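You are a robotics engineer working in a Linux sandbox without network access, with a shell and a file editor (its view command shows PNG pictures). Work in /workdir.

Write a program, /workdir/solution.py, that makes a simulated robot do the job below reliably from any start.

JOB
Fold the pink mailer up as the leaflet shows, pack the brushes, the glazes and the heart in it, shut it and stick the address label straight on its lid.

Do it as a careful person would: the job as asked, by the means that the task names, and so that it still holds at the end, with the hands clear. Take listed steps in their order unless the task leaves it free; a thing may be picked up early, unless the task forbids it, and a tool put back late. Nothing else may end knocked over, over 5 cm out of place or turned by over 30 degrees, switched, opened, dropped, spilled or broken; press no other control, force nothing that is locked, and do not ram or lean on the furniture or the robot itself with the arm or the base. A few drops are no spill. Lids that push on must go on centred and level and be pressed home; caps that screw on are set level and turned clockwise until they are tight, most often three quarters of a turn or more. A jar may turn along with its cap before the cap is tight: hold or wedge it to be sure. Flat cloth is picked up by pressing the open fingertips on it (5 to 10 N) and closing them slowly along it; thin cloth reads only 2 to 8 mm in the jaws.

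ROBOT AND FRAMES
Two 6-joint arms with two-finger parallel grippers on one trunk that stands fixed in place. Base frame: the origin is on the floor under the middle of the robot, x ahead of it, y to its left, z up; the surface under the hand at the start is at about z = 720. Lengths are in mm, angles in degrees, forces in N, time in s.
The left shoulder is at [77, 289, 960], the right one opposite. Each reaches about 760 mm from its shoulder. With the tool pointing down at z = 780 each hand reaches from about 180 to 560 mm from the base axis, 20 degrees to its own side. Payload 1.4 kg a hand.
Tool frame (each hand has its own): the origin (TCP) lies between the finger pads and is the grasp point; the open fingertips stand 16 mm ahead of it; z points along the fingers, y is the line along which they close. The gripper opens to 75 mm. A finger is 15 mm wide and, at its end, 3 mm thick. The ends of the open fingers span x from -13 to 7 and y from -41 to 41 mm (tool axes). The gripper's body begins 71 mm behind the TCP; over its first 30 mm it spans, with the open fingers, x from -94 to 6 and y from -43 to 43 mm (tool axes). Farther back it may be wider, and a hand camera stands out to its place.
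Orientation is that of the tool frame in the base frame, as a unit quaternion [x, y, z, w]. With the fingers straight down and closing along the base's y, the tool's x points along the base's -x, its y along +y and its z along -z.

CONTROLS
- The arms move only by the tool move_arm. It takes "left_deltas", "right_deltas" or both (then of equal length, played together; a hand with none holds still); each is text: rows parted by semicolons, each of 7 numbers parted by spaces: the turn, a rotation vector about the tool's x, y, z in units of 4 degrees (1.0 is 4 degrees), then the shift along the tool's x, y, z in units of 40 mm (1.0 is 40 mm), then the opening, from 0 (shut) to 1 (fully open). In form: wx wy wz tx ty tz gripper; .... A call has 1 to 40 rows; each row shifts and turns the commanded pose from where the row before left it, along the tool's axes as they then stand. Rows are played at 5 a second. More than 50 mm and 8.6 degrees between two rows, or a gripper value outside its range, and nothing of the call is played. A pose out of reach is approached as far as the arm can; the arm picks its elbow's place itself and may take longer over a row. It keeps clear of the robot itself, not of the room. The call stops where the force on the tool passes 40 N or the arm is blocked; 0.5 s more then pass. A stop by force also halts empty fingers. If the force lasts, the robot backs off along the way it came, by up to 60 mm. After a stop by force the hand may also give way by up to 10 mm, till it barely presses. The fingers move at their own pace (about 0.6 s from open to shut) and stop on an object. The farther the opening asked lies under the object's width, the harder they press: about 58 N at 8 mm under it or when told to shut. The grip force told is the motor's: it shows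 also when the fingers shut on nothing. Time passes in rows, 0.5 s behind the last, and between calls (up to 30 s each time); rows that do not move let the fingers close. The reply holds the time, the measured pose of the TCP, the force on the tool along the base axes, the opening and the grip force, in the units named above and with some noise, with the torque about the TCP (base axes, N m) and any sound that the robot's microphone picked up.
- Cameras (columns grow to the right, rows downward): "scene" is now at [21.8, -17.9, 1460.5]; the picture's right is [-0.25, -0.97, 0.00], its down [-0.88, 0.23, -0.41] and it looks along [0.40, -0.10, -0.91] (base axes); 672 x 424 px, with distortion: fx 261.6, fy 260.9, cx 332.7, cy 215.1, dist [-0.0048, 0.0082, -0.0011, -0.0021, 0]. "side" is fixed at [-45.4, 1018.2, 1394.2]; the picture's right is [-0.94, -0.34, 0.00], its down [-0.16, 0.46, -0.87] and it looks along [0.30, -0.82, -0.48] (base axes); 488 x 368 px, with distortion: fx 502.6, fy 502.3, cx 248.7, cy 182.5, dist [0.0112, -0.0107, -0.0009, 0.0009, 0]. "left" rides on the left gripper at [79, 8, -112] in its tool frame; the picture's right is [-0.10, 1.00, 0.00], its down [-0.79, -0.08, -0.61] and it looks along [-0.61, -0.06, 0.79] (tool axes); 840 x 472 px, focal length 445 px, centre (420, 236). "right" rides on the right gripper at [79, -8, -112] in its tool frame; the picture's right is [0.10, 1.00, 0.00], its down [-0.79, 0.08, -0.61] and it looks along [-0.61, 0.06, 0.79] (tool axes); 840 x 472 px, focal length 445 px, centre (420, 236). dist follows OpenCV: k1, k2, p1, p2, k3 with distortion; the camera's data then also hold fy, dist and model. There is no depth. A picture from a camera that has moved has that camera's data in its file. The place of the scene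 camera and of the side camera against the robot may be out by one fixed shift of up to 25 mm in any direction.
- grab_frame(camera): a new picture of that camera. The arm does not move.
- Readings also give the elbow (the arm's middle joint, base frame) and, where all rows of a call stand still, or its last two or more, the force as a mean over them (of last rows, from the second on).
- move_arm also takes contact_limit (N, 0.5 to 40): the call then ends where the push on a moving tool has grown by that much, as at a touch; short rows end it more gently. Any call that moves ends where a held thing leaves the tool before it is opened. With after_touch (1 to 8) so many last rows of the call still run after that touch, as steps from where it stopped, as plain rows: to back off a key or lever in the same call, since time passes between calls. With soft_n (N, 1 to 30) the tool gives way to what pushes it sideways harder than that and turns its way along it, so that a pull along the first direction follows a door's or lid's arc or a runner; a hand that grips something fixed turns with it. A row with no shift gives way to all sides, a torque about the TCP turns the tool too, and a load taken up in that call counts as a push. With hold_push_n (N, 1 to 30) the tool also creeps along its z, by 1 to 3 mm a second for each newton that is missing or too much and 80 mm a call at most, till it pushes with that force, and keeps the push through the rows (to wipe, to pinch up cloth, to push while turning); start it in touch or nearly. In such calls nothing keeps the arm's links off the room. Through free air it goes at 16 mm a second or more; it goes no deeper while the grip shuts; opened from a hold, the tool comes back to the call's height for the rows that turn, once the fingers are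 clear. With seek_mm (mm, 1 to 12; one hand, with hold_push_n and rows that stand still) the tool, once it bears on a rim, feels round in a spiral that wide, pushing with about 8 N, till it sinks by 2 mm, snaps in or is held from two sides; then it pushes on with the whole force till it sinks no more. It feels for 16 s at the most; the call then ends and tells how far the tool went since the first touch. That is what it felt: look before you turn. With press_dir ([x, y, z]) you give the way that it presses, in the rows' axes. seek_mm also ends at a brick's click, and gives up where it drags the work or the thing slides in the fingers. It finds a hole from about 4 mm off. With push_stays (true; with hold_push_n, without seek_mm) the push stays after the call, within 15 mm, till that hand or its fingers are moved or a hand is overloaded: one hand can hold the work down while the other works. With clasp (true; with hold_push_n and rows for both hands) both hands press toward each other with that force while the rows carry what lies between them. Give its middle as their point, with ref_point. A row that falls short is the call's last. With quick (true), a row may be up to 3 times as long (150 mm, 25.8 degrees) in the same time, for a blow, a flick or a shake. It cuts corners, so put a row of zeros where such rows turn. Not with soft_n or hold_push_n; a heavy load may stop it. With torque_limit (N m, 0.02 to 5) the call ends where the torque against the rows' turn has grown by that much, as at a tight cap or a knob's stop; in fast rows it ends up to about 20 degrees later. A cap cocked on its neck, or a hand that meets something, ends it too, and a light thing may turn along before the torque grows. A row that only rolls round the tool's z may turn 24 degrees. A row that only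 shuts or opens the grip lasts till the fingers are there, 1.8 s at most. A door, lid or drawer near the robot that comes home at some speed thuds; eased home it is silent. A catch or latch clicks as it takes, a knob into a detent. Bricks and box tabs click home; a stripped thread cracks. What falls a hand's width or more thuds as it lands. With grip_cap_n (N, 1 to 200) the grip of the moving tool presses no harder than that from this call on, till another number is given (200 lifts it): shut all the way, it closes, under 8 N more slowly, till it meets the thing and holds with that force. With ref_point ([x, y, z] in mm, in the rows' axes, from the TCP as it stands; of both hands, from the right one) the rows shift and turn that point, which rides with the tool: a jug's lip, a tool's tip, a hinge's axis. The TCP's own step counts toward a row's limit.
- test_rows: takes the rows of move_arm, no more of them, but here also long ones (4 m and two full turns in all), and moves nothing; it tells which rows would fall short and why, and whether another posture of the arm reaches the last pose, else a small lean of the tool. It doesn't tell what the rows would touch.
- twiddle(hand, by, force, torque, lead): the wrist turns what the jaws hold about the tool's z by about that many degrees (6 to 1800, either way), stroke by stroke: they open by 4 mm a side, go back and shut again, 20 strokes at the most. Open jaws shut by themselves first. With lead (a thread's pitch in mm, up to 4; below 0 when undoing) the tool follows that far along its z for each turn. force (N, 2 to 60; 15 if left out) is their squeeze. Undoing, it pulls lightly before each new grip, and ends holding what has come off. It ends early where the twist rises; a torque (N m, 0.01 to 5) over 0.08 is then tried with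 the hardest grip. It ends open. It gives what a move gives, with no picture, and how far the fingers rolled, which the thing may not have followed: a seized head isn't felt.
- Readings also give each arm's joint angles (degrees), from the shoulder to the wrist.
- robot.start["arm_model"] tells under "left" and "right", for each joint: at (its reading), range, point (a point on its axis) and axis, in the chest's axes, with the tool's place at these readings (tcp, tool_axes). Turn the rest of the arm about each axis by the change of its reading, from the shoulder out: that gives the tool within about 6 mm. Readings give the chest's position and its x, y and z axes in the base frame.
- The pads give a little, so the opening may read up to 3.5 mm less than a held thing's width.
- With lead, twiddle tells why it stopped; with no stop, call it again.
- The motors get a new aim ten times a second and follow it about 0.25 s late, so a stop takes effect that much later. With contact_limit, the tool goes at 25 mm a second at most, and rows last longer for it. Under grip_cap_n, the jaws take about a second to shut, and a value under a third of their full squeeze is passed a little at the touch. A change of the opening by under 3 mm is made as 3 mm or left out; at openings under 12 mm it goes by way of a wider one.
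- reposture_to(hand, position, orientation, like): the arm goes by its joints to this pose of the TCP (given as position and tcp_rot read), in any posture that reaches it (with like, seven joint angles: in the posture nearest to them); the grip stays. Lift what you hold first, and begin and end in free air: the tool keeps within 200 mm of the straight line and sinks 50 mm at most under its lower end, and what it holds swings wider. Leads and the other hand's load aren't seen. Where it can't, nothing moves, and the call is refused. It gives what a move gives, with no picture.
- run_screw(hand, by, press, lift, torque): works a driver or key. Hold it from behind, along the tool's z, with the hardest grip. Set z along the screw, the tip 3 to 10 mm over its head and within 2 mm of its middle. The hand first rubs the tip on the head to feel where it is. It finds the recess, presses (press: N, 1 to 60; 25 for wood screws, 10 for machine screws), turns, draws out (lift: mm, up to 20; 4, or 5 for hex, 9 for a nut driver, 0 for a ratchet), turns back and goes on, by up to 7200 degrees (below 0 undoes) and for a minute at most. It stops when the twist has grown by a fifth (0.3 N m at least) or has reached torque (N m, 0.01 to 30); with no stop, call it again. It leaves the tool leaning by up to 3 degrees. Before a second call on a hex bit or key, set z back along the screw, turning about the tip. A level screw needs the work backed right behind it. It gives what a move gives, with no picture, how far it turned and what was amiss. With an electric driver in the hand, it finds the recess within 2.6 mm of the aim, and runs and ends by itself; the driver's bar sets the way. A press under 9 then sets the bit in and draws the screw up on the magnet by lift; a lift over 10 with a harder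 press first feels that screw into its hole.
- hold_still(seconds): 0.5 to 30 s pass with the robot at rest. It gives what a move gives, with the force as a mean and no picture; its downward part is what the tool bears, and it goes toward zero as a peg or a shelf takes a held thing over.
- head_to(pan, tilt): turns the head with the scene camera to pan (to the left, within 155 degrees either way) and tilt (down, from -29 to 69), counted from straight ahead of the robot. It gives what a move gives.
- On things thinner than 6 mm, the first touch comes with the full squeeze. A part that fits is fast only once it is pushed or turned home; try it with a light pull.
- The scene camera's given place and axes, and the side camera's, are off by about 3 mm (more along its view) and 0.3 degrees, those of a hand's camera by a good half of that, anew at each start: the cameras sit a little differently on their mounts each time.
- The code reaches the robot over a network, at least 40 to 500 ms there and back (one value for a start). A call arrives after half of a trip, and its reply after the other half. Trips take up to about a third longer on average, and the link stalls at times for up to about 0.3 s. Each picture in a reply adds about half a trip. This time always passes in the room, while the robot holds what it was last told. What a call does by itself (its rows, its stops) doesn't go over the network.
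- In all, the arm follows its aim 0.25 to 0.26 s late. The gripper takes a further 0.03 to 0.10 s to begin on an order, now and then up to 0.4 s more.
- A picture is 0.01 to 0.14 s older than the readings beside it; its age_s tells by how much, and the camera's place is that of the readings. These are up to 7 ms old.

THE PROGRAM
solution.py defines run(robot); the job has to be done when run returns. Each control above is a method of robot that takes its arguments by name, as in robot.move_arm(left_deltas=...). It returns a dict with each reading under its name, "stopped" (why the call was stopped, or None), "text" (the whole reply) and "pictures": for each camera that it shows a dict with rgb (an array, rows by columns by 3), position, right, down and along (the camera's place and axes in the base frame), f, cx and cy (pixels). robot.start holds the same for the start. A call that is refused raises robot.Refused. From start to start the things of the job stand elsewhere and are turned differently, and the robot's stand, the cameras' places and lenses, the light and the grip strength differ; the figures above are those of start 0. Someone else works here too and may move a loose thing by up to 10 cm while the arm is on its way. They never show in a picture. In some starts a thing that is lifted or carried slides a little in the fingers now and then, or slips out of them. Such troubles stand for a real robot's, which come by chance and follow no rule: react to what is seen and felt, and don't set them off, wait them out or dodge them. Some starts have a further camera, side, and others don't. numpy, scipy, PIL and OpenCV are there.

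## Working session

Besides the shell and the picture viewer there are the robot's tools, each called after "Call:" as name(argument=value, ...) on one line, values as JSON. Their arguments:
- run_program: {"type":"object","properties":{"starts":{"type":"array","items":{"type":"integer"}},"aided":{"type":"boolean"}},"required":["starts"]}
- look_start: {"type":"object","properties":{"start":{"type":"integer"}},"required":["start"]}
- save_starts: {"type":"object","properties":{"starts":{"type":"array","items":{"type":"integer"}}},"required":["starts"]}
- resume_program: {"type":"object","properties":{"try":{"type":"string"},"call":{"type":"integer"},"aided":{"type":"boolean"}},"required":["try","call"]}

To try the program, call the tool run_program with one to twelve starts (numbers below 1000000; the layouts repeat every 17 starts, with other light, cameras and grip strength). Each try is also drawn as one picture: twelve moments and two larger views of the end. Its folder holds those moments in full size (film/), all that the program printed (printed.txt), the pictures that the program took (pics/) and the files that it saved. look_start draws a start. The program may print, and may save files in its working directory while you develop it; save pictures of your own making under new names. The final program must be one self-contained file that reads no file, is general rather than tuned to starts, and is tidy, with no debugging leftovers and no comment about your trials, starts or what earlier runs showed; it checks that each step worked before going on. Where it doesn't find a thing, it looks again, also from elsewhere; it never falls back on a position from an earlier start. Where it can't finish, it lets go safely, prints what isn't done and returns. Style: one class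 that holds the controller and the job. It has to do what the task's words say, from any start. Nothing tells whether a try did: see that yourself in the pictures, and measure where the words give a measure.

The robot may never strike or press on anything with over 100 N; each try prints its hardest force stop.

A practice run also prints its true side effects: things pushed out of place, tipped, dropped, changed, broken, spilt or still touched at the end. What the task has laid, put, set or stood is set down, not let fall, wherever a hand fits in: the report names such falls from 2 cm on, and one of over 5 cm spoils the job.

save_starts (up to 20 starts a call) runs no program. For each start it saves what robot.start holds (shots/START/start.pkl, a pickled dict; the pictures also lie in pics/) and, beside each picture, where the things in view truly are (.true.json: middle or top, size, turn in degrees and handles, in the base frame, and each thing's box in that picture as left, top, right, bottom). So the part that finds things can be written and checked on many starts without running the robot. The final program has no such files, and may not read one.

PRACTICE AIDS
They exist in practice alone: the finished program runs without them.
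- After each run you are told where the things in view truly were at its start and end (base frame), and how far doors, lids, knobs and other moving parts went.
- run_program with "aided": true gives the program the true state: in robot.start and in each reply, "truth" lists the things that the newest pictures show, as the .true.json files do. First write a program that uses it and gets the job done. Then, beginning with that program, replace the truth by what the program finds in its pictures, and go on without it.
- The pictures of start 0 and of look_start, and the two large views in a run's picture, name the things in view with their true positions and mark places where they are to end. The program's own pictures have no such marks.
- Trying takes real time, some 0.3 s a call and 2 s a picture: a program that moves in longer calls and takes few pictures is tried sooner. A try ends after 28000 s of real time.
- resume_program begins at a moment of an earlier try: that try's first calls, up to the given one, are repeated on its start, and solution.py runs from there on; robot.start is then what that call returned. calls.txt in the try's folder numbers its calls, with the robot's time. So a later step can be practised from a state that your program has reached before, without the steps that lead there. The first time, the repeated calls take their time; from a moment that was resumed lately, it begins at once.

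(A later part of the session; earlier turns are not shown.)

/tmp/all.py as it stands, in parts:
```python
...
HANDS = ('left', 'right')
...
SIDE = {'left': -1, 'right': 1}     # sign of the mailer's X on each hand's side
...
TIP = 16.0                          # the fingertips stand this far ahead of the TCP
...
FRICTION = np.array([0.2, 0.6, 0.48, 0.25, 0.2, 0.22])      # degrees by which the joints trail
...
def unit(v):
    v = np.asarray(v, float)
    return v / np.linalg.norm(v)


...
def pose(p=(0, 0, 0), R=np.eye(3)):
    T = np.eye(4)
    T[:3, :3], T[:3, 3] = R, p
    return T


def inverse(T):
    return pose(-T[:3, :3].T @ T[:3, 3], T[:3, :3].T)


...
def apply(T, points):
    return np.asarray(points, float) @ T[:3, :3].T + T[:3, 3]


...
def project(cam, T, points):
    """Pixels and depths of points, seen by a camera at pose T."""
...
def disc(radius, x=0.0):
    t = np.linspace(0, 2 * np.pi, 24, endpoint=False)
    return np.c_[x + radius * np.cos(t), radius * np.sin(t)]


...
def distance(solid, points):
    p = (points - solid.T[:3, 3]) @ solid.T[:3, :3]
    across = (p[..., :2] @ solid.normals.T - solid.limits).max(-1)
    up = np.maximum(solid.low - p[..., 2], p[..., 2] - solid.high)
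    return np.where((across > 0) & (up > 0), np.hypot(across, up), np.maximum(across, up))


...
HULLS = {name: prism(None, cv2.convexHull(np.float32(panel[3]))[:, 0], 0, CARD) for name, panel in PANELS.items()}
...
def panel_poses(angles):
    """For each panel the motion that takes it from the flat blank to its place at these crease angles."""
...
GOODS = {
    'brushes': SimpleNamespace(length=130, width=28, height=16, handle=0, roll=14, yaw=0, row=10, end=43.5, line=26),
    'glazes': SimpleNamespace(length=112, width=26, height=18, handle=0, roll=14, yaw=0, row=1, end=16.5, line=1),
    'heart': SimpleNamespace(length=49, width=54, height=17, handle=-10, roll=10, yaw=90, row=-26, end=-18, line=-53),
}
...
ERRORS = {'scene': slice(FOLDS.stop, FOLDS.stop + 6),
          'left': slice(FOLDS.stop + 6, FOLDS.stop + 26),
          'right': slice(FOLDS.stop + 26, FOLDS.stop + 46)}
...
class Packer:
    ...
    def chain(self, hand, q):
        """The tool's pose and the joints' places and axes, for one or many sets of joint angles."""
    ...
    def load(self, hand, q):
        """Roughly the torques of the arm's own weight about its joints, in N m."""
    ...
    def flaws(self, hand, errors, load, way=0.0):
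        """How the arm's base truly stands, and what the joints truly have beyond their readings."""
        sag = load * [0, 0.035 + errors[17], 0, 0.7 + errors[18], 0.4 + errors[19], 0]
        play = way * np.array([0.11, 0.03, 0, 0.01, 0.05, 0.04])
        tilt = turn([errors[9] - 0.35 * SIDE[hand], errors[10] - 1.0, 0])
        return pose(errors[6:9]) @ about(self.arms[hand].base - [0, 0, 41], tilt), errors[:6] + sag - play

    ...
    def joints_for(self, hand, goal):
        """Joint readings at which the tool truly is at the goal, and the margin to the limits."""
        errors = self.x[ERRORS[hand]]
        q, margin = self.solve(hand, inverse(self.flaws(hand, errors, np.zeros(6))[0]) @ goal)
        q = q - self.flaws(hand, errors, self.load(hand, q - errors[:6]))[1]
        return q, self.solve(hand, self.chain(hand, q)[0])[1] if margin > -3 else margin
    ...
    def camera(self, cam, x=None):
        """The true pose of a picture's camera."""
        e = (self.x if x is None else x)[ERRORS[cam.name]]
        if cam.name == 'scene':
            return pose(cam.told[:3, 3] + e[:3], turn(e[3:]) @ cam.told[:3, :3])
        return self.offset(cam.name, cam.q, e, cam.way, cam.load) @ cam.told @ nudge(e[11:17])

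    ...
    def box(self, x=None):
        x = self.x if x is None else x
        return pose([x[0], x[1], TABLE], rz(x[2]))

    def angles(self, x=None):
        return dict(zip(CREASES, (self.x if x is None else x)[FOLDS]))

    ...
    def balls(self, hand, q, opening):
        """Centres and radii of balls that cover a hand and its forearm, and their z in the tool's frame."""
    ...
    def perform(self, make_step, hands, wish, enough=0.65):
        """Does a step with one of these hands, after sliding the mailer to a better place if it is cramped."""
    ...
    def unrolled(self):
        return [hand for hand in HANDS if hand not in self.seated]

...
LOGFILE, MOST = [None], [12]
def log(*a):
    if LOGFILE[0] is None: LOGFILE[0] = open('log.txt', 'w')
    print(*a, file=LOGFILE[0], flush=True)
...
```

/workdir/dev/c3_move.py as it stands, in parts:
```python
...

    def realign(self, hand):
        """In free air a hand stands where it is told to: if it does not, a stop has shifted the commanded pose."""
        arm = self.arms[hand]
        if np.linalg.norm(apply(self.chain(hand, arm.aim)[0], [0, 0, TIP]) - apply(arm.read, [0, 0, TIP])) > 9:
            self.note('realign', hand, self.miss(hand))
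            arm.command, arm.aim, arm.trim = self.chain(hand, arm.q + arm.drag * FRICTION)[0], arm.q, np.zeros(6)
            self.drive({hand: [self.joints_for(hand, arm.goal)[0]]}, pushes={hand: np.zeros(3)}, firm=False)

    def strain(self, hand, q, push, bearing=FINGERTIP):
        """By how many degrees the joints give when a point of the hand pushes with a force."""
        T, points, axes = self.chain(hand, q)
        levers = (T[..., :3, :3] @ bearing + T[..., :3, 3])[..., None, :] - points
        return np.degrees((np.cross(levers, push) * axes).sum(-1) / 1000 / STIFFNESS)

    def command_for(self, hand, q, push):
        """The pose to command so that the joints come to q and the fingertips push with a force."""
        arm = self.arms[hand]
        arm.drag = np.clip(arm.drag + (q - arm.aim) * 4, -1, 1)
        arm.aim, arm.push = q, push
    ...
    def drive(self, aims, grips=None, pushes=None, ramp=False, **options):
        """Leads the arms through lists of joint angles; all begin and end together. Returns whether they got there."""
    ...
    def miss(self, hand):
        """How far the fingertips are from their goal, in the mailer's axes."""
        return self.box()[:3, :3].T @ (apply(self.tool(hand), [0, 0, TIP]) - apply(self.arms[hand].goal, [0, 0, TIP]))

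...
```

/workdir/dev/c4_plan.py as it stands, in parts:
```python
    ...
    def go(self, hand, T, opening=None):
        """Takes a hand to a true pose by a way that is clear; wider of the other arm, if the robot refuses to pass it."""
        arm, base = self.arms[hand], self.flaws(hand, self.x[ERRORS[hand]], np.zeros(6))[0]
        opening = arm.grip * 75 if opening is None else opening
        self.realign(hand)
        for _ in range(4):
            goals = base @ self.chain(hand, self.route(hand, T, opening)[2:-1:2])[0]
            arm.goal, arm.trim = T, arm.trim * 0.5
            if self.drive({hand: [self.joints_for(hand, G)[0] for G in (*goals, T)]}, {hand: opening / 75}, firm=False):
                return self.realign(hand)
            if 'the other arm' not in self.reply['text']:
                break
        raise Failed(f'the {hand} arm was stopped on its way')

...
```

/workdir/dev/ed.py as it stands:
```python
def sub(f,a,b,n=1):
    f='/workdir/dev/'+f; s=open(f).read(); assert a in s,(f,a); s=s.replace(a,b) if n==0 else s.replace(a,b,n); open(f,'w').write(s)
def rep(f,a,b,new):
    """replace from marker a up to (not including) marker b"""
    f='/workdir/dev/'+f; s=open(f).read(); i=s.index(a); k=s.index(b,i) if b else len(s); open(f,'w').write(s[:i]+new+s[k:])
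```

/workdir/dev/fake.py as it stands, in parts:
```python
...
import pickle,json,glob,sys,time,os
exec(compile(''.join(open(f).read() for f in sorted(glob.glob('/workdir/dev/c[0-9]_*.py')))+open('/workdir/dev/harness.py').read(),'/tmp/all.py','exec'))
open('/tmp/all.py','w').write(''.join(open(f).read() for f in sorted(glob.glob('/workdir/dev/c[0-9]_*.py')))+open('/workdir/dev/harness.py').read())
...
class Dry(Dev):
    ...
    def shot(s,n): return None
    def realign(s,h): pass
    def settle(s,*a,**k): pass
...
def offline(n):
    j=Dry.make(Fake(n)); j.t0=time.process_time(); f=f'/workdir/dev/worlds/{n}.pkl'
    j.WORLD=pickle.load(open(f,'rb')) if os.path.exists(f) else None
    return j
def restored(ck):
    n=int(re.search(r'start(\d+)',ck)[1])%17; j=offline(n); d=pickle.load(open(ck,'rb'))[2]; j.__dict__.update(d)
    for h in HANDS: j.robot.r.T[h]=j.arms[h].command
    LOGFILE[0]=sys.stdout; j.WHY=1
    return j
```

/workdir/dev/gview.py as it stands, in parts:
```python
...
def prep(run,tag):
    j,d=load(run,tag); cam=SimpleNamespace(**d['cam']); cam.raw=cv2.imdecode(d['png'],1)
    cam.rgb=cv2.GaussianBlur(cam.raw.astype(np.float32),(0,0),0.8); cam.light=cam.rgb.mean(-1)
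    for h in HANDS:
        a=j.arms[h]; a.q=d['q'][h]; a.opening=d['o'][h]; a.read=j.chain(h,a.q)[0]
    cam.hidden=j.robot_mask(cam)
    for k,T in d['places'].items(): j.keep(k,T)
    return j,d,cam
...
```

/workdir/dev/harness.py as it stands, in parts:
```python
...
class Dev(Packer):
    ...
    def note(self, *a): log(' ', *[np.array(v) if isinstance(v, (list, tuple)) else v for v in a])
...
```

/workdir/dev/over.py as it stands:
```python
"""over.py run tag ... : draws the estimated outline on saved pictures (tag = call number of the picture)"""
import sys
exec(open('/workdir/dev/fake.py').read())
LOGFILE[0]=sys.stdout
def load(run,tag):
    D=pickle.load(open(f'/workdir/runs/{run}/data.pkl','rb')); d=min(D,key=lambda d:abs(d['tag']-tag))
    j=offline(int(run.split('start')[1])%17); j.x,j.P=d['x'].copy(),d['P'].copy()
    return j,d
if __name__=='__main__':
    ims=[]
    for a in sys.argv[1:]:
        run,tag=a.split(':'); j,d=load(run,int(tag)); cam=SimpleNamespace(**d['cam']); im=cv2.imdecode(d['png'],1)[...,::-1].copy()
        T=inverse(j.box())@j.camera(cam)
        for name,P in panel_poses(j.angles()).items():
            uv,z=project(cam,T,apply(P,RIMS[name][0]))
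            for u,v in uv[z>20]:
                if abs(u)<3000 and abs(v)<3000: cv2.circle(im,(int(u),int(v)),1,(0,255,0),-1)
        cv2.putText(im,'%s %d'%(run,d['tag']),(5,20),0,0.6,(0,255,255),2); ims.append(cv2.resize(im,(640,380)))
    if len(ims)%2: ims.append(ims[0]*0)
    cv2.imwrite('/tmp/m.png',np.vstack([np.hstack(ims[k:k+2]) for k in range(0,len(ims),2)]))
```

```bash
cd /workdir; for r in 087_start76 087_start78 091_start88 095_start106 095_start99 100_start128 100_start156 100_start191 083_start61 083_start67 083_start73; do echo "== $r"; grep -B2 -A2 "leant on" runs/$r/log.txt | cut -c1-170 | head -9; done; sed -n '/def balls/,/def occupied/p' dev/c4_plan.py; grep -n "FOREARM\|ARM_BALLS\|^BALLS" -A3 dev/c0_head.py | head -40
```

```text
== 087_start76
#372 t1033 watched | box[392, -50, 721] y-113 t0 F88 B90 lfe90 lbe89 rfe89 rbe89 li16 ro89 rt91 ri87 | off [ 2.  -0.5  0.3]  
  track left 148 0.74 moved [ 0.8 -0.5  0. ]
  !375 ['the right forearm leant on something, up to 5 N']
#377 t1050 holds r miss[ 2.7 -0.9 -0.5] F[ 3  0 23] o30 | F87 B89 L-1
#383 t1057 roll 0 l miss[ 1.6 -2.9 -0.9] F[-5  4 -1] o0 | li17
== 087_start78
#348 t998 watched | box[394, -40, 721] y-91 t0 F88 B90 lfe89 lbe89 rfe93 rbe92 lo89 lt91 li88 ri16 | off [-8.1  3.  -0. ]  
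  track right 152 0.68 moved [ 0.   0.  -0.3]
  !351 ['the left forearm leant on something, up to 7 N']
  realign left [ 7.6 16.6 14. ]
  !352 ['the left forearm leant on something, up to 8 N']
  !353 ['the left forearm leant on something, up to 7 N']
#354 t1016 holds l miss[-11.  -17.8  -4.2] F[ 0  0 22] o30 | box[391, -36, 721] y-90 t0 F87 B88
#360 t1023 roll 0 r miss[-4.7 -4.5  0.9] F[ 3  0 -1] o0 | 
== 091_start88
#464 t1229 watched | box[429, -90, 721] y-83 t0 F88 B90 lfe89 lbe89 rfe96 rbe85 lo89 lt91 li87 ri17 | off [-12.8  -3.1  -0.1] rbe+6 li+4 
  track right 106 0.70 moved [ 1.3  0.7 -0.4]
  !467 ['the left forearm leant on something, up to 4 N']
  realign left [ 5.8  9.6 10.9]
  !468 ['the left forearm leant on something, up to 4 N']
#470 t1246 holds l miss[-10.6 -10.6  -7.4] F[-1  0 20] o30 | box[432, -91, 721] y-83 t0 B88
#476 t1253 roll 0 r miss[ 6.  -1.6  4.7] F[5 3 0] o0 | ri19
== 095_start106
#381 t1011 watched | box[389, -24, 721] y-97 t0 F88 B90 lfe89 lbe88 rfe89 rbe89 li16 ro89 rt90 ri88 | off [-7.   3.3  0.5] lfe+4 
  track left 150 0.80 moved [ 0.1 -0.3 -0.3]
  !384 ['the right forearm leant on something, up to 4 N']
  realign right [-12.7  17.3  11.5]
  !385 ['the right forearm leant on something, up to 8 N']
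  !386 ['the right forearm leant on something, up to 8 N']
#387 t1027 holds r miss[ 13.9 -16.9  -2.9] F[ 1  0 25] o30 | box[385, -27, 721] y-97 t0 B88
#393 t1034 roll 0 l miss[ 2.9 -2.4  1.1] F[-2  2 -1] o0 | li17
== 095_start99
#520 t1263 wing 155 l miss[-10.9  12.6   1.3] F[-9  5  0] o17 | box[413, -83, 721] y-103 t0 L3 lw33
#521 t1272 held l miss[-10.5  12.8   0.8] F[-9  4  0] o17 | 
  !524 ['the right forearm leant on something, up to 5 N']
  realign left [16.9 -5.6  2.2]
  track scene 433 0.87 moved [-3.9 -6.2 -0.6]
== 100_start128
  track right 132 0.80 moved [ 2.1 -0.6  0.1]
  realign left [ 5.8  6.1 11.7]
  !347 ['the left forearm leant on something, up to 4 N']
#349 t981 holds l miss[-9.8 -9.7 -4.5] F[ 2  0 21] o29 | box[399, -147, 721] y-91 t0 F88 B88
#355 t988 roll 0 r miss[ 2.6 -5.2 -1.6] F[ 4 -1 -1] o0 | ri17
== 100_start156
  rehearsed second wall right [425.4  46.1 -86.7] -9.00 False
  track right 127 0.84 moved [-0.1  0.5 -0.4]
  !369 ['the left forearm leant on something, up to 4 N']
  realign left [ 8.1 17.9 15.6]
  !370 ['the left forearm leant on something, up to 6 N']
  !371 ['the left forearm leant on something, up to 9 N']
#372 t1164 holds l miss[ -6.5 -11.6  -4.8] F[ 0  1 22] o30 | box[387, -49, 721] y-92 t0 B88
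#377 t1171 roll 0 r miss[ 1.4 -1.6  1.8] F[ 4  0 -1] o0 | ri18
== 100_start191
  track right 131 0.75 moved [ 2.7 -0.6  0.4]
  realign left [11.4  8.6 11.2]
  !376 ['the left forearm leant on something, up to 7 N']
#378 t1131 holds l miss[-12.8 -10.2  -2.6] F[ 0 -3 23] o30 | box[430, -14, 721] y-75 t0 B88 li90
#384 t1138 roll 0 r miss[-1.7  0.9 -1.7] F[4 2 1] o0 | ri18
== 083_start61
#362 t1024 watched | box[420, -34, 721] y-88 t0 F88 B90 lfe89 lbe89 rfe91 rbe90 lo89 lt90 li89 ri17 | off [-6.5  1.8  0.5]  
  track right 149 0.66 moved [ 0.5  1.8 -0.4]
  !365 ['the left forearm leant on something, up to 7 N']
  realign left [13.2 14.8 20. ]
  !366 ['the left forearm leant on something, up to 12 N']
#368 t1042 holds l miss[-14.8 -19.   -5.1] F[ 1 -1 24] o30 | box[425, -30, 721] y-88 t0 B87 L-3
#373 t1048 roll 0 r miss[-3.9 -6.5  1.7] F[ 0 -2  1] o0 | 
== 083_start67
  rehearsed lid left [432.5 -19.8 -90.5] 0.71 False
  track left 189 0.88 moved [ 0.2  0.  -0.1]
  !493 ['the right forearm leant on something, up to 5 N']
  realign right [-4.8 16.4 13.6]
  !494 ['the right forearm leant on something, up to 8 N']
  !495 ['the right forearm leant on something, up to 15 N', 'stopped in row 5 (right hand): the force on the tool passed its limit at 59 N (the readings are from after th
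  TROUBLE bending the wing by 80 degrees an arm was stopped: stopped in row 5 (right hand): the force on the tool passed its limit at 59 N (the readings are from after th
  realign right [ 2.9 -6.9 -6.1]
== 083_start73
  track right 140 0.76 moved [ 1.  -1.1 -0.1]
  realign left [ 8.5 16.  16.2]
  !372 ['the left forearm leant on something, up to 8 N']
  !373 ['the left forearm leant on something, up to 9 N']
#374 t1034 holds l miss[-0.2 -1.1 -2.3] F[ 1  0 21] o30 | box[439, -44, 721] y-106 t0 F87 B88
#380 t1042 roll 0 r miss[-1.8 -1.7  1.8] F[1 1 0] o0 | 
    def balls(self, hand, q, opening):
        """Centres and radii of balls that cover a hand and its forearm, and their z in the tool's frame."""
        T, p, axes = self.chain(hand, q)
        shape = np.vstack([hand_shape(opening), self.arms[hand].cargo])
        centres = shape[:, :3] @ np.swapaxes(T[..., :3, :3], -1, -2) + T[..., None, :3, 3]
        wrist, out, along = p[..., 4, :], -SIDE[hand] * axes[..., 4, :], axes[..., 5, :]
        motor = [wrist + 73 * out + x * along + y * np.cross(out, along) for x, y in disc(21)[::4]]
        arm = [*motor, wrist + 40 * out, wrist, *np.linspace(p[..., 3, :], p[..., 2, :], 6)]
        radii = np.r_[shape[:, 3], np.full(len(motor), 14), 34, 36, 42, 38, 38, 40, 44, 50]
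        return np.concatenate([centres, np.stack(arm, -2)], -2), radii, np.r_[shape[:, 2], np.full(len(arm), -200)]

    def true_joints(self, hand, T):
        """The joint angles that an arm without errors would need for true poses, and the margin left."""
        errors = self.x[ERRORS[hand]]
        base, more = self.flaws(hand, errors, np.array([0, -5, -1, -0.5, 0, 0]))
        q, margin = self.solve(hand, inverse(base) @ T)
        limits = self.arms[hand].limits + more[:, None]
        return q, np.minimum(margin + 3, np.minimum(q - limits[:, 0], limits[:, 1] - q).min(-1))

    def occupied(self, hand, poses, opening):
```

```bash
cd /workdir; cat > /tmp/v.py <<'E'
import sys
exec(open('/workdir/dev/gview.py').read().split("if __name__=='__main__':\n    name")[0])
ims=[]
for run in '100_start128 087_start78 077_start32 079_start45 079_start58 083_start65'.split():
    n=int(re.search(r'!(\d+) ..the (left|right) forearm',open(f'/workdir/runs/{run}/log.txt').read())[1]); hand=re.search(r'!(\d+) ..the (left|right) forearm',open(f'/workdir/runs/{run}/log.txt').read())[2]
    D=pickle.load(open(f'/workdir/runs/{run}/data.pkl','rb')); tag=min(d['tag'] for d in D if d['tag']>n and d['cam']['name']=='scene')
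    j,d,cam=prep(run,tag); q=d['q'][hand]+j.x[ERRORS[hand]][:6]
    c,r,z=j.balls(hand,q,30); c=apply(j.flaws(hand,j.x[ERRORS[hand]],np.zeros(6))[0],c)
    out=[]
    for name,T in panel_poses(j.angles()).items():
        HULLS[name].T=j.box()@T; g=distance(HULLS[name],c)-r; g[z>-150]=999; out.append((round(g.min(),1),name,int(g.argmin()-len(r))))
    T,p,ax=j.chain(hand,q)
    print(run,hand,n,tag,sorted(out)[:3],'q',q.round(),'\n   p',apply(inverse(j.box()),p[2:]).round().tolist())
    T=inverse(j.box())@j.camera(cam); uv,_=project(cam,T,np.array([[0,20,120.]])); u,v=uv[0].astype(int); im=cv2.resize(cam.raw[...,::-1],None,fx=3,fy=3,interpolation=cv2.INTER_CUBIC)
    uv,zz=project(cam,T,apply(inverse(j.box()),c))
    for (a,b),rr,zi,dd in zip(uv,r,z,zz):
        if zi<-150: cv2.circle(im,(int(a*3+1),int(b*3+1)),int(rr*cam.fx/dd*3),(0,255,0),1)
    im=cv2.copyMakeBorder(im,300,300,300,300,0); ims.append(im[v*3+100:v*3+540,u*3+40:u*3+560])
cv2.imwrite('/tmp/m.png',np.vstack([np.hstack(ims[:3]),np.hstack(ims[3:])]))
E
python3 /tmp/v.py
```

```text
100_start128 left 347 359 [(np.float64(-0.2), 'flap', -9), (np.float64(5.9), 'lid', -10), (np.float64(22.5), 'left wing', -8)] q [ 48.  56.  79.  29.  73. -40.] 
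   p [[-261.0, -180.0, 387.0], [-103.0, -33.0, 256.0], [-89.0, -19.0, 185.0], [-89.0, -19.0, 185.0]]
087_start78 left 351 364 [(np.float64(3.7), 'flap', -9), (np.float64(6.1), 'lid', -10), (np.float64(19.3), 'left wing', -9)] q [ 40.  42. 108.  19.  73. -46.] 
   p [[-206.0, -180.0, 436.0], [-96.0, -43.0, 255.0], [-87.0, -32.0, 182.0], [-87.0, -32.0, 182.0]]
077_start32 left 361 373 [(np.float64(-7.6), 'flap', -10), (np.float64(-0.2), 'lid', -11), (np.float64(40.4), 'left wing', -8)] q [41. 46. 98. 28. 95. 30.] 
   p [[-152.0, -200.0, 422.0], [-53.0, -35.0, 259.0], [-48.0, -26.0, 186.0], [-48.0, -26.0, 186.0]]
079_start45 right 367 378 [(np.float64(4.6), 'flap', -9), (np.float64(8.6), 'lid', -14), (np.float64(30.5), 'right wing', -9)] q [33. 46. 98. 24. 95. 22.] 
   p [[110.0, -228.0, 422.0], [57.0, -44.0, 258.0], [52.0, -29.0, 186.0], [52.0, -29.0, 186.0]]
079_start58 left 386 398 [(np.float64(-4.8), 'flap', -10), (np.float64(1.2), 'lid', -11), (np.float64(39.1), 'left wing', -8)] q [40. 47. 95. 28. 95. 30.] 
   p [[-142.0, -210.0, 419.0], [-55.0, -34.0, 261.0], [-50.0, -23.0, 188.0], [-50.0, -23.0, 188.0]]
083_start65 left 479 488 [(np.float64(372.7), 'front', -7), (np.float64(392.3), 'lid', -4), (np.float64(397.6), 'back', -7)] q [-32.  11.  92.  78.  91. -32.] 
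   p [[-370.0, -299.0, 499.0], [-504.0, -86.0, 501.0], [-503.0, -87.0, 427.0], [-503.0, -87.0, 427.0]]
```

View /tmp/m.png

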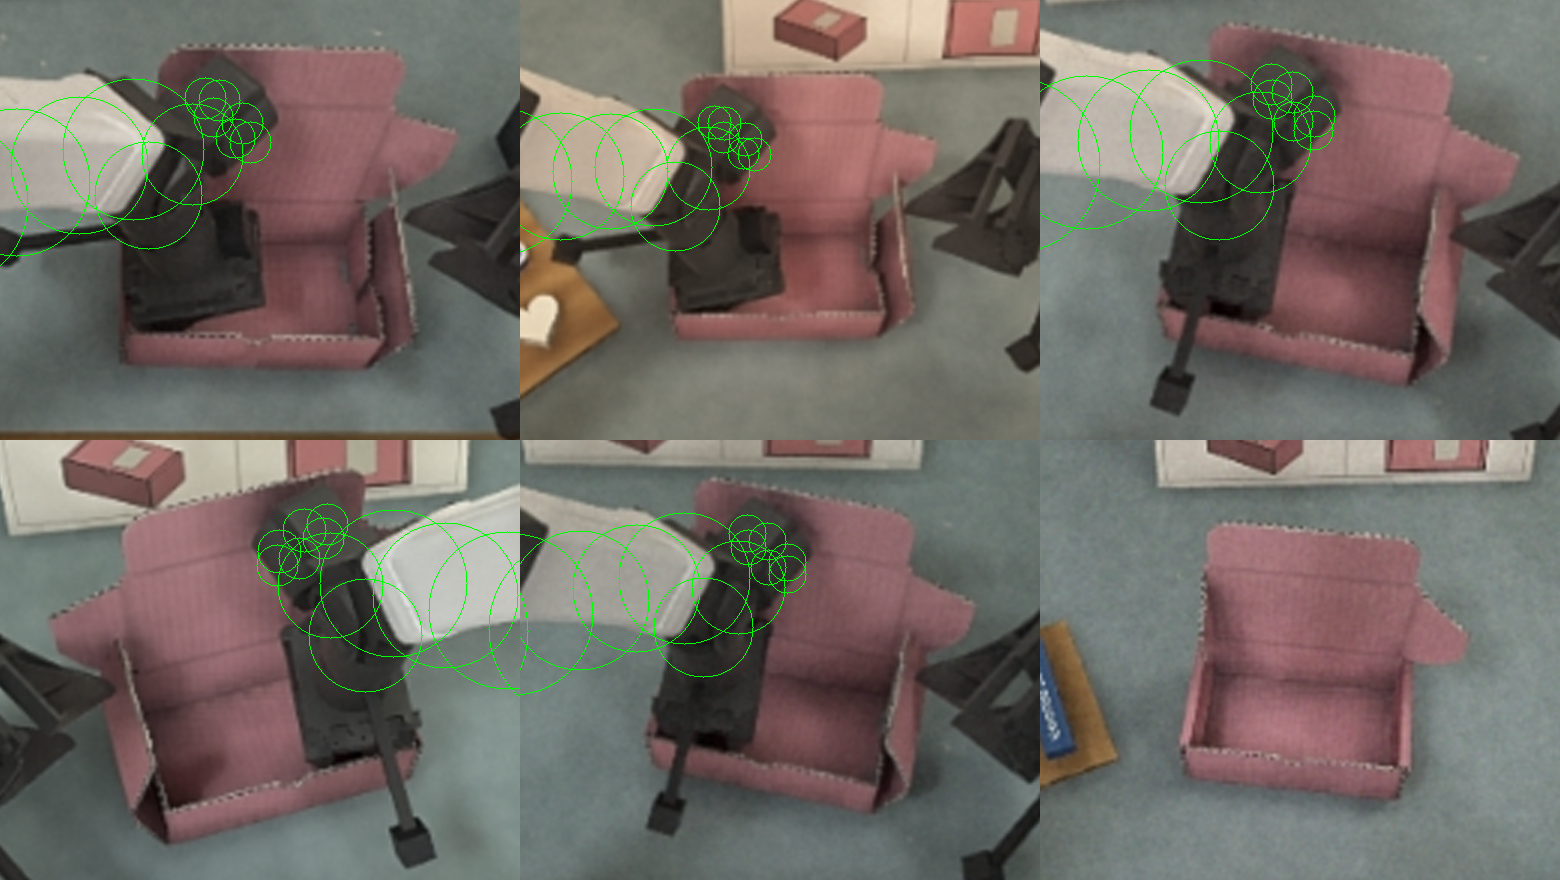

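```bash
cd /workdir; cat > dev/motor.py <<'E'
import sys
exec(open('/workdir/dev/gview.py').read().split("if __name__=='__main__':\n    name")[0])
ims=[]
def draw(j,cam,hand,q,T0=None,Z=5):
    c,r,z=j.balls(hand,q,30); B=j.flaws(hand,j.x[ERRORS[hand]],np.zeros(6))[0]; c=apply(B,c); T,p,ax=j.chain(hand,q); p=apply(B,p)
    C=j.camera(cam) if T0 is None else T0; w=p[4]-SIDE[hand]*ax[4]*45
    uv,dd=project(cam,C,w[None]); u,v=uv[0]; Z=2.0*dd[0]/cam.fx
    if not(30<u<cam.raw.shape[1]-30 and 30<v<cam.raw.shape[0]-30): return
    M=np.array([[Z,0,190-u*Z],[0,Z,190-v*Z]]); im=cv2.warpAffine(cam.raw[...,::-1],M,(380,380),flags=cv2.INTER_CUBIC); im=(255*(im/255.)**0.55).astype(np.uint8)
    uv,zz=project(cam,C,c)
    for (a,b),rr,zi,dd in zip(uv,r,z,zz):
        if zi<-150 and rr<36: cv2.circle(im,(int((a-u)*Z+190),int((b-v)*Z+190)),int(rr*cam.fx/dd*Z),(0,255,0),1)
    out=-SIDE[hand]*ax[4]; up=unit(p[3]-p[4]); 
    for e,col in ((out,(0,0,255)),(up,(255,0,0)),(np.cross(out,up),(0,255,255))):
        uv,_=project(cam,C,np.array([p[4]+73*out,p[4]+73*out+e*50])); P=((uv-[u,v])*Z+190).astype(int); cv2.line(im,tuple(P[0].tolist()),tuple(P[1].tolist()),col,1)
    ims.append(im); return True
seen=[]
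for run in '100_start128 100_start122 100_start176 100_start190 095_start95'.split():
    D=pickle.load(open(f'/workdir/runs/{run}/data.pkl','rb')); j=offline(int(run.split('start')[1])%17)
    for d in D:
        if d['cam']['name']!='scene': continue
        j.x=d['x']; cam=SimpleNamespace(**d['cam'])
        for hand in HANDS:
            q=d['q'][hand]+j.x[ERRORS[hand]][:6]; T,p,ax=j.chain(hand,q); out=-SIDE[hand]*ax[4]; up=unit(p[3]-p[4]); e=unit(cam.told[:3,3]-p[4]); k=np.array([e@out,e@up,SIDE[hand]*e@np.cross(out,up)])
            if all(k@s<0.965 for s in seen) and len(ims)<12:
                cam.raw=cv2.imdecode(d['png'],1)
                if draw(j,cam,hand,q): seen.append(k); print(run,d['tag'],hand,k.round(2))
while len(ims)%4: ims.append(ims[0]*0)
cv2.imwrite('/tmp/m.png',np.vstack([np.hstack(ims[k:k+4]) for k in range(0,len(ims),4)]))
E
python3 dev/motor.py
```

```text
100_start128 263 right [-0.3  0.9 -0.4]
100_start128 285 right [ 0.3  0.8 -0.4]
100_start122 292 left [-0.7  0.6 -0.4]
100_start122 308 left [ 0.   0.9 -0.3]
095_start95 315 left [ 0.6  0.7 -0.4]
```

View /tmp/m.png

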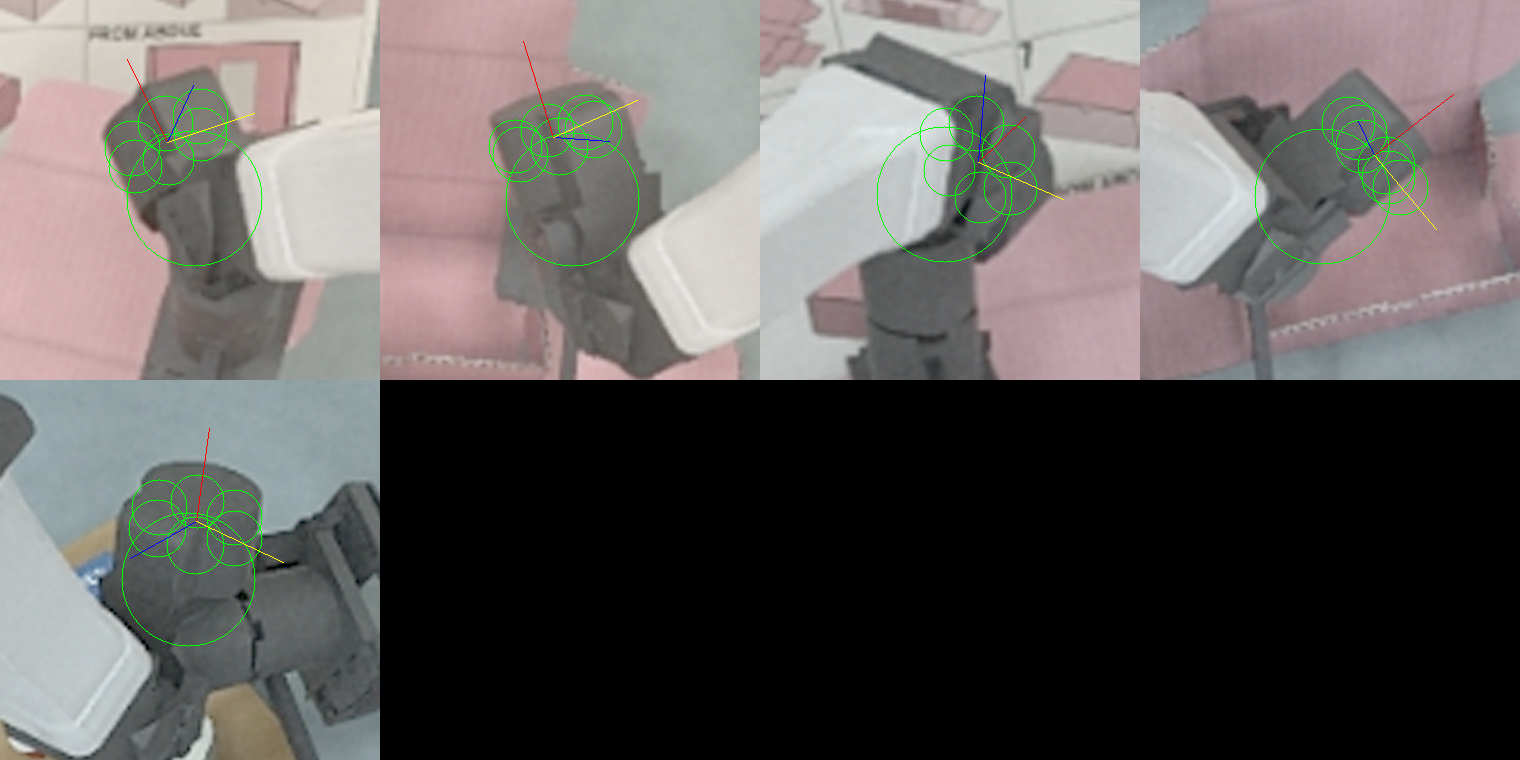

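```bash
cd /workdir/dev; cat > /tmp/p4.py <<'E'
from ed import *
sub('c4_plan.py','''        motor = [wrist + 73 * out + x * along + y * np.cross(out, along) for x, y in disc(21)[::4]]
        arm = [*motor, wrist + 40 * out,''','''        motor = [wrist + 84 * out + x * along + y * np.cross(out, along) for x, y in disc(23)[::4]]
        arm = [*motor, wrist + 48 * out,''')
rep('c3_move.py','    def realign(self, hand):','    def strain(self','''    def realign(self, hand):
        """In free air a hand stands where it is told to: if it does not, a stop has shifted the commanded pose.

        Returns False if it turns out that the arm rests on something instead.
        """
        arm = self.arms[hand]
        if np.linalg.norm(apply(self.chain(hand, arm.aim)[0], [0, 0, TIP]) - apply(arm.read, [0, 0, TIP])) < 9:
            return True
        self.note('realign', hand, self.miss(hand))
        told, measured = arm.command, self.chain(hand, arm.q + arm.drag * FRICTION)[0]
        arm.command, arm.aim, arm.trim = measured, arm.q, np.zeros(6)
        there = self.drive({hand: [self.joints_for(hand, arm.goal)[0]]}, pushes={hand: np.zeros(3)}, firm=False)
        free = 'leant on' not in self.reply['text']
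        if there and not free:
            arm.command = told @ inverse(measured) @ arm.command
        return free

''')
sub('c4_plan.py','''            if self.drive({hand: [self.joints_for(hand, G)[0] for G in (*goals, T)]}, {hand: opening / 75}, firm=False):
                return self.realign(hand)
''','''            aims = [self.joints_for(hand, G)[0] for G in (*goals, T)]
            if self.drive({hand: aims}, {hand: opening / 75}, firm=False) and self.realign(hand):
                return
''')
sub('fake.py','    def realign(s,h): pass','    def realign(s,h): return True')
E
PYTHONPATH=. python3 /tmp/p4.py; grep -n "realign\|self.balls" c*.py; sed -n '/def realign/,/def command_for/p' c3_move.py | tail -12; sed -n '/def off_body/,/def clearance/p' c4_plan.py; grep -n "def chosen" -A22 harness.py; cat dry.py
```

```text
c3_move.py:10:    def realign(self, hand):
c3_move.py:18:        self.note('realign', hand, self.miss(hand))
c4_plan.py:25:        centres, radii, _ = self.balls(hand, self.true_joints(hand, np.array(poses))[0], opening)
c4_plan.py:31:        centres, radii, z = self.balls(hand, q, opening)
c4_plan.py:42:        centres, radii, z = self.balls(hand, q, opening)
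c4_plan.py:155:        self.realign(hand)
c4_plan.py:160:            if self.drive({hand: aims}, {hand: opening / 75}, firm=False) and self.realign(hand):
        free = 'leant on' not in self.reply['text']
        if there and not free:
            arm.command = told @ inverse(measured) @ arm.command
        return free

    def strain(self, hand, q, push, bearing=FINGERTIP):
        """By how many degrees the joints give when a point of the hand pushes with a force."""
        T, points, axes = self.chain(hand, q)
        levers = (T[..., :3, :3] @ bearing + T[..., :3, 3])[..., None, :] - points
        return np.degrees((np.cross(levers, push) * axes).sum(-1) / 1000 / STIFFNESS)

    def command_for(self, hand, q, push):
    def off_body(self, hand, q, opening):
        """How much nearer to its body the robot would let a hand come that is told to take these joint angles."""
        centres, radii, z = self.balls(hand, q, opening)
        gap = np.minimum(distance(PLATE, centres), np.where(z > -200, distance(SHOULDERS[hand], centres), 99))
        return (gap - radii).min(-1) - self.aloof

    def clearance(self, hand, q, opening, folds=None, touch=False, ignore=(), avoid=None, force=0, slack=0):
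78:    def chosen(self, hand, plan, stages, avoid, room, v):
79-        if room < max(self.least, 0.5) and self.WHY: self.why(hand, plan(*v), stages, avoid, v, room)
80-    def why(self, hand, poses, stages, avoid, v, room):
81-        q, m = self.true_joints(hand, np.array(poses)); out = []
82-        for k, st in enumerate(stages):
83-            c = self.clearance(hand, q[k:k + 1], avoid=avoid, **st)[0]; s = '%d:' % k
84-            if m[k] < 6: s += ' lim%.0f %s' % (m[k], q[k].astype(int))
85-            if c < 0.6:
86-                s += ' c%.1f' % c
87-                for n in [*PANELS, *self.things, 'plate']:
88-                    if self.clearance(hand, q[k:k + 1], avoid=avoid, **{**st, 'ignore': [*st.get('ignore', ()), n]})[0] > c + 0.01: s += ' ' + n; break
89-                else: s += ' arm' if self.clearance(hand, q[k:k + 1], avoid=np.array([[0, 0, 9e3, 1.]]), **st)[0] > c + 0.01 else ' table?'
90-            if len(s) > 3: out.append(s)
91-        log('    why', plan_name(), hand, np.array(v), 'room %.2f' % room, '; '.join(out)[:260])
92-    def goods(self):
93-        m = self.robot.truth.get('pink mailer')
94-        if not m: return ''
95-        B = inverse(pose([*m['centre'][:2], 720], rz(m['yaw'])))
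96-        return '; '.join('%s %s y%d t%d' % (n[:3], apply(B, t['centre']), wrap(t['yaw'] - m['yaw']), t['tilt']) for n, t in self.robot.truth.items() if n in (*GOODS, 'address label') and np.abs(apply(B, t['centre'])[:2]).max() < 120)
97-    def lab(self, tag, hand):
98-        if not self.robot.truth: return
99-        self.shot(hand); t = self.robot.truth.get('address label'); T = self.tool(hand); I = inverse(T)
100-        log('#%d' % self.robot.n, tag, 'label', t['centre'], 'yaw', t['yaw'], 'tilt', t['tilt'], t['foot_top_z'], 'tip', apply(T, [1.5, 0, TIP]), 'o%.1f' % self.arms[hand].opening, self.goods())
exec(open('/workdir/dev/fake.py').read())
for n in sys.argv[1:]:
    LOGFILE[0]=open(f'/tmp/dry{n}.txt','w')
    j=offline(int(n)); j.WHY=int(os.environ.get('WHY',0))
    try: j.survey(); j.fold(); j.fill(); j.shut(); j.label(); log('DONE')
    except Failed as e: log('FAILED',e,where(e))
```

```bash
cd /workdir; cat > dev/twall.py <<'E'
import sys
src=open('/workdir/dev/fake.py').read()
if sys.argv[1]=='old': src=src.replace("exec(compile(''.join(open(f).read() for","exec(compile(''.join(open(f).read().replace('84 * out','73 * out').replace('disc(23)','disc(21)').replace('48 * out','40 * out') for")
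exec(src)
class Stop(Exception): pass
for ck in sys.argv[2:]:
    j=restored(ck); j.WHY=int(os.environ.get('WHY',0)); j.looks={n:n for n in GOODS}; import io; buf=LOGFILE[0]=io.StringIO()
    def stop(*a,**k): raise Stop
    j.approach=stop; t=time.process_time()
    try: j.perform(j.roll,j.unrolled(),'second wall')
    except Stop: pass
    except Failed as e: print('FAILED',e)
    r=[l.split()[-2] for l in buf.getvalue().splitlines() if 'rehearsed' in l]
    print(ck.split('/')[1],len(r),[v for v in r if v!='-9.00'],'cpu %d'%(time.process_time()-t),flush=True)
    if j.WHY: print(buf.getvalue())
E
cks=$(ls runs/100_start{122,140,156,157,159,191,127,128}/ck_wall1.pkl); export OMP_NUM_THREADS=1; (timeout 560 python3 dev/twall.py old $cks > /tmp/a.txt 2>&1 & timeout 560 python3 dev/twall.py new $cks > /tmp/b.txt 2>&1; wait); cat /tmp/a.txt; echo; cat /tmp/b.txt
```

```text
100_start122 9 ['0.53'] cpu 43
100_start127 13 ['0.11', '0.31', '0.48'] cpu 54
100_start128 10 ['0.39', '0.58'] cpu 45
100_start140 9 ['0.40', '0.51'] cpu 42
100_start156 7 ['0.58'] cpu 29
100_start157 9 ['0.37', '0.52'] cpu 40
100_start159 7 ['0.58'] cpu 29
100_start191 8 ['0.21', '0.44', '0.57'] cpu 36

100_start122 13 ['0.12', '0.43'] cpu 60
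100_start127 13 ['0.21', '0.36'] cpu 55
100_start128 13 ['0.19', '0.34'] cpu 60
100_start140 10 ['0.47'] cpu 44
100_start156 9 ['0.21', '0.41', '0.51'] cpu 39
100_start157 14 ['0.25', '0.38'] cpu 62
100_start159 8 ['0.14', '0.54'] cpu 34
100_start191 11 ['0.25', '0.43'] cpu 48
```

```bash
cd /workdir; export OMP_NUM_THREADS=1; WHY=1 timeout 560 python3 dev/twall.py new runs/100_start128/ck_wall1.pkl 2>&1 | cut -c1-250 | head -50
```

```text
100_start128 13 ['0.19', '0.34'] cpu 55
    why floor_hold left [-52.3  -4.6 -54.   31.1] room 0.01 0: c0.4 arm; 1: c0.0 left outer; 2: c0.0 left outer
  rehearsed second wall right [410.1 -82.3 -99.9] -9.00 False
    why floor_hold left [-46.  -15.2 -78.8  31.1] room 0.19 0: c0.4 flap; 1: c0.2 left inner; 2: c0.2 left inner
  rehearsed second wall right [412.7   5.  -87.9] 0.19 True
    why floor_hold left [-45.9  -7.5 -50.2  34.1] room -0.02 0: c0.2 arm; 1: c-0.0 front; 2: c-0.0 front
  rehearsed second wall right [402.6 -29.6 -97.9] -9.00 False
    why floor_hold left [-50.9  -1.8 -64.5  30.6] room 0.06 0: c0.5 flap; 1: c0.1 left back ear; 2: c0.1 left back ear
  rehearsed second wall right [387.1  -2.2 -87.8] -9.00 False
    why floor_hold left [-54.5 -22.3 -94.8  27.7] room 0.14 0: c0.3 flap; 1: c0.1 front; 2: c0.1 front
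  rehearsed second wall right [388.7 -76.2 -97.6] -9.00 False
    why floor_hold left [-47.7  12.  -41.   41.8] room 0.08 0: c0.4 left top; 1: c0.1 left inner; 2: c0.1 left inner
  rehearsed second wall right [440.9   1.1 -94.8] -9.00 False
    why floor_hold left [-60.   -7.6 -48.8  27.5] room 0.04 0: c0.1 left inner; 1: c0.0 left inner; 2: c0.0 left inner
  rehearsed second wall right [400.   23.2 -98.5] -9.00 False
    why floor_hold left [-51.4  -7.3 -55.1  33.2] room 0.02 1: c0.0 left inner; 2: c0.0 left inner
  rehearsed second wall right [ 428.8  -96.4 -100.9] -9.00 False
    why floor_hold left [-48.9  -2.2 -49.6  31.6] room 0.11 0: c0.5 arm; 1: c0.1 table?; 2: c0.1 table?
  rehearsed second wall right [424.5 -12.5 -77. ] -9.00 False
    why floor_hold left [-49.2 -13.3 -86.   29.1] room 0.34 1: c0.3 left inner; 2: c0.3 left inner
  rehearsed second wall right [ 389.4 -145.7  -92.2] 0.34 True
    why floor_hold left [-49.8  -3.3 -59.7  31.4] room 0.11 0: c0.4 flap; 1: c0.1 left top; 2: c0.1 left top
  rehearsed second wall right [409.7  72.1 -85.5] -9.00 False
    why floor_hold left [-52.8  -2.8 -58.9  29.3] room 0.07 0: c0.4 flap; 1: c0.1 left inner; 2: c0.1 left inner
  rehearsed second wall right [463.1   5.9 -82.3] -9.00 False
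    why floor_hold left [-50.6  -9.2 -57.9  36.7] room 0.07 1: c0.1 front; 2: c0.1 front
  rehearsed second wall right [447.   73.9 -90.9] -9.00 False
```

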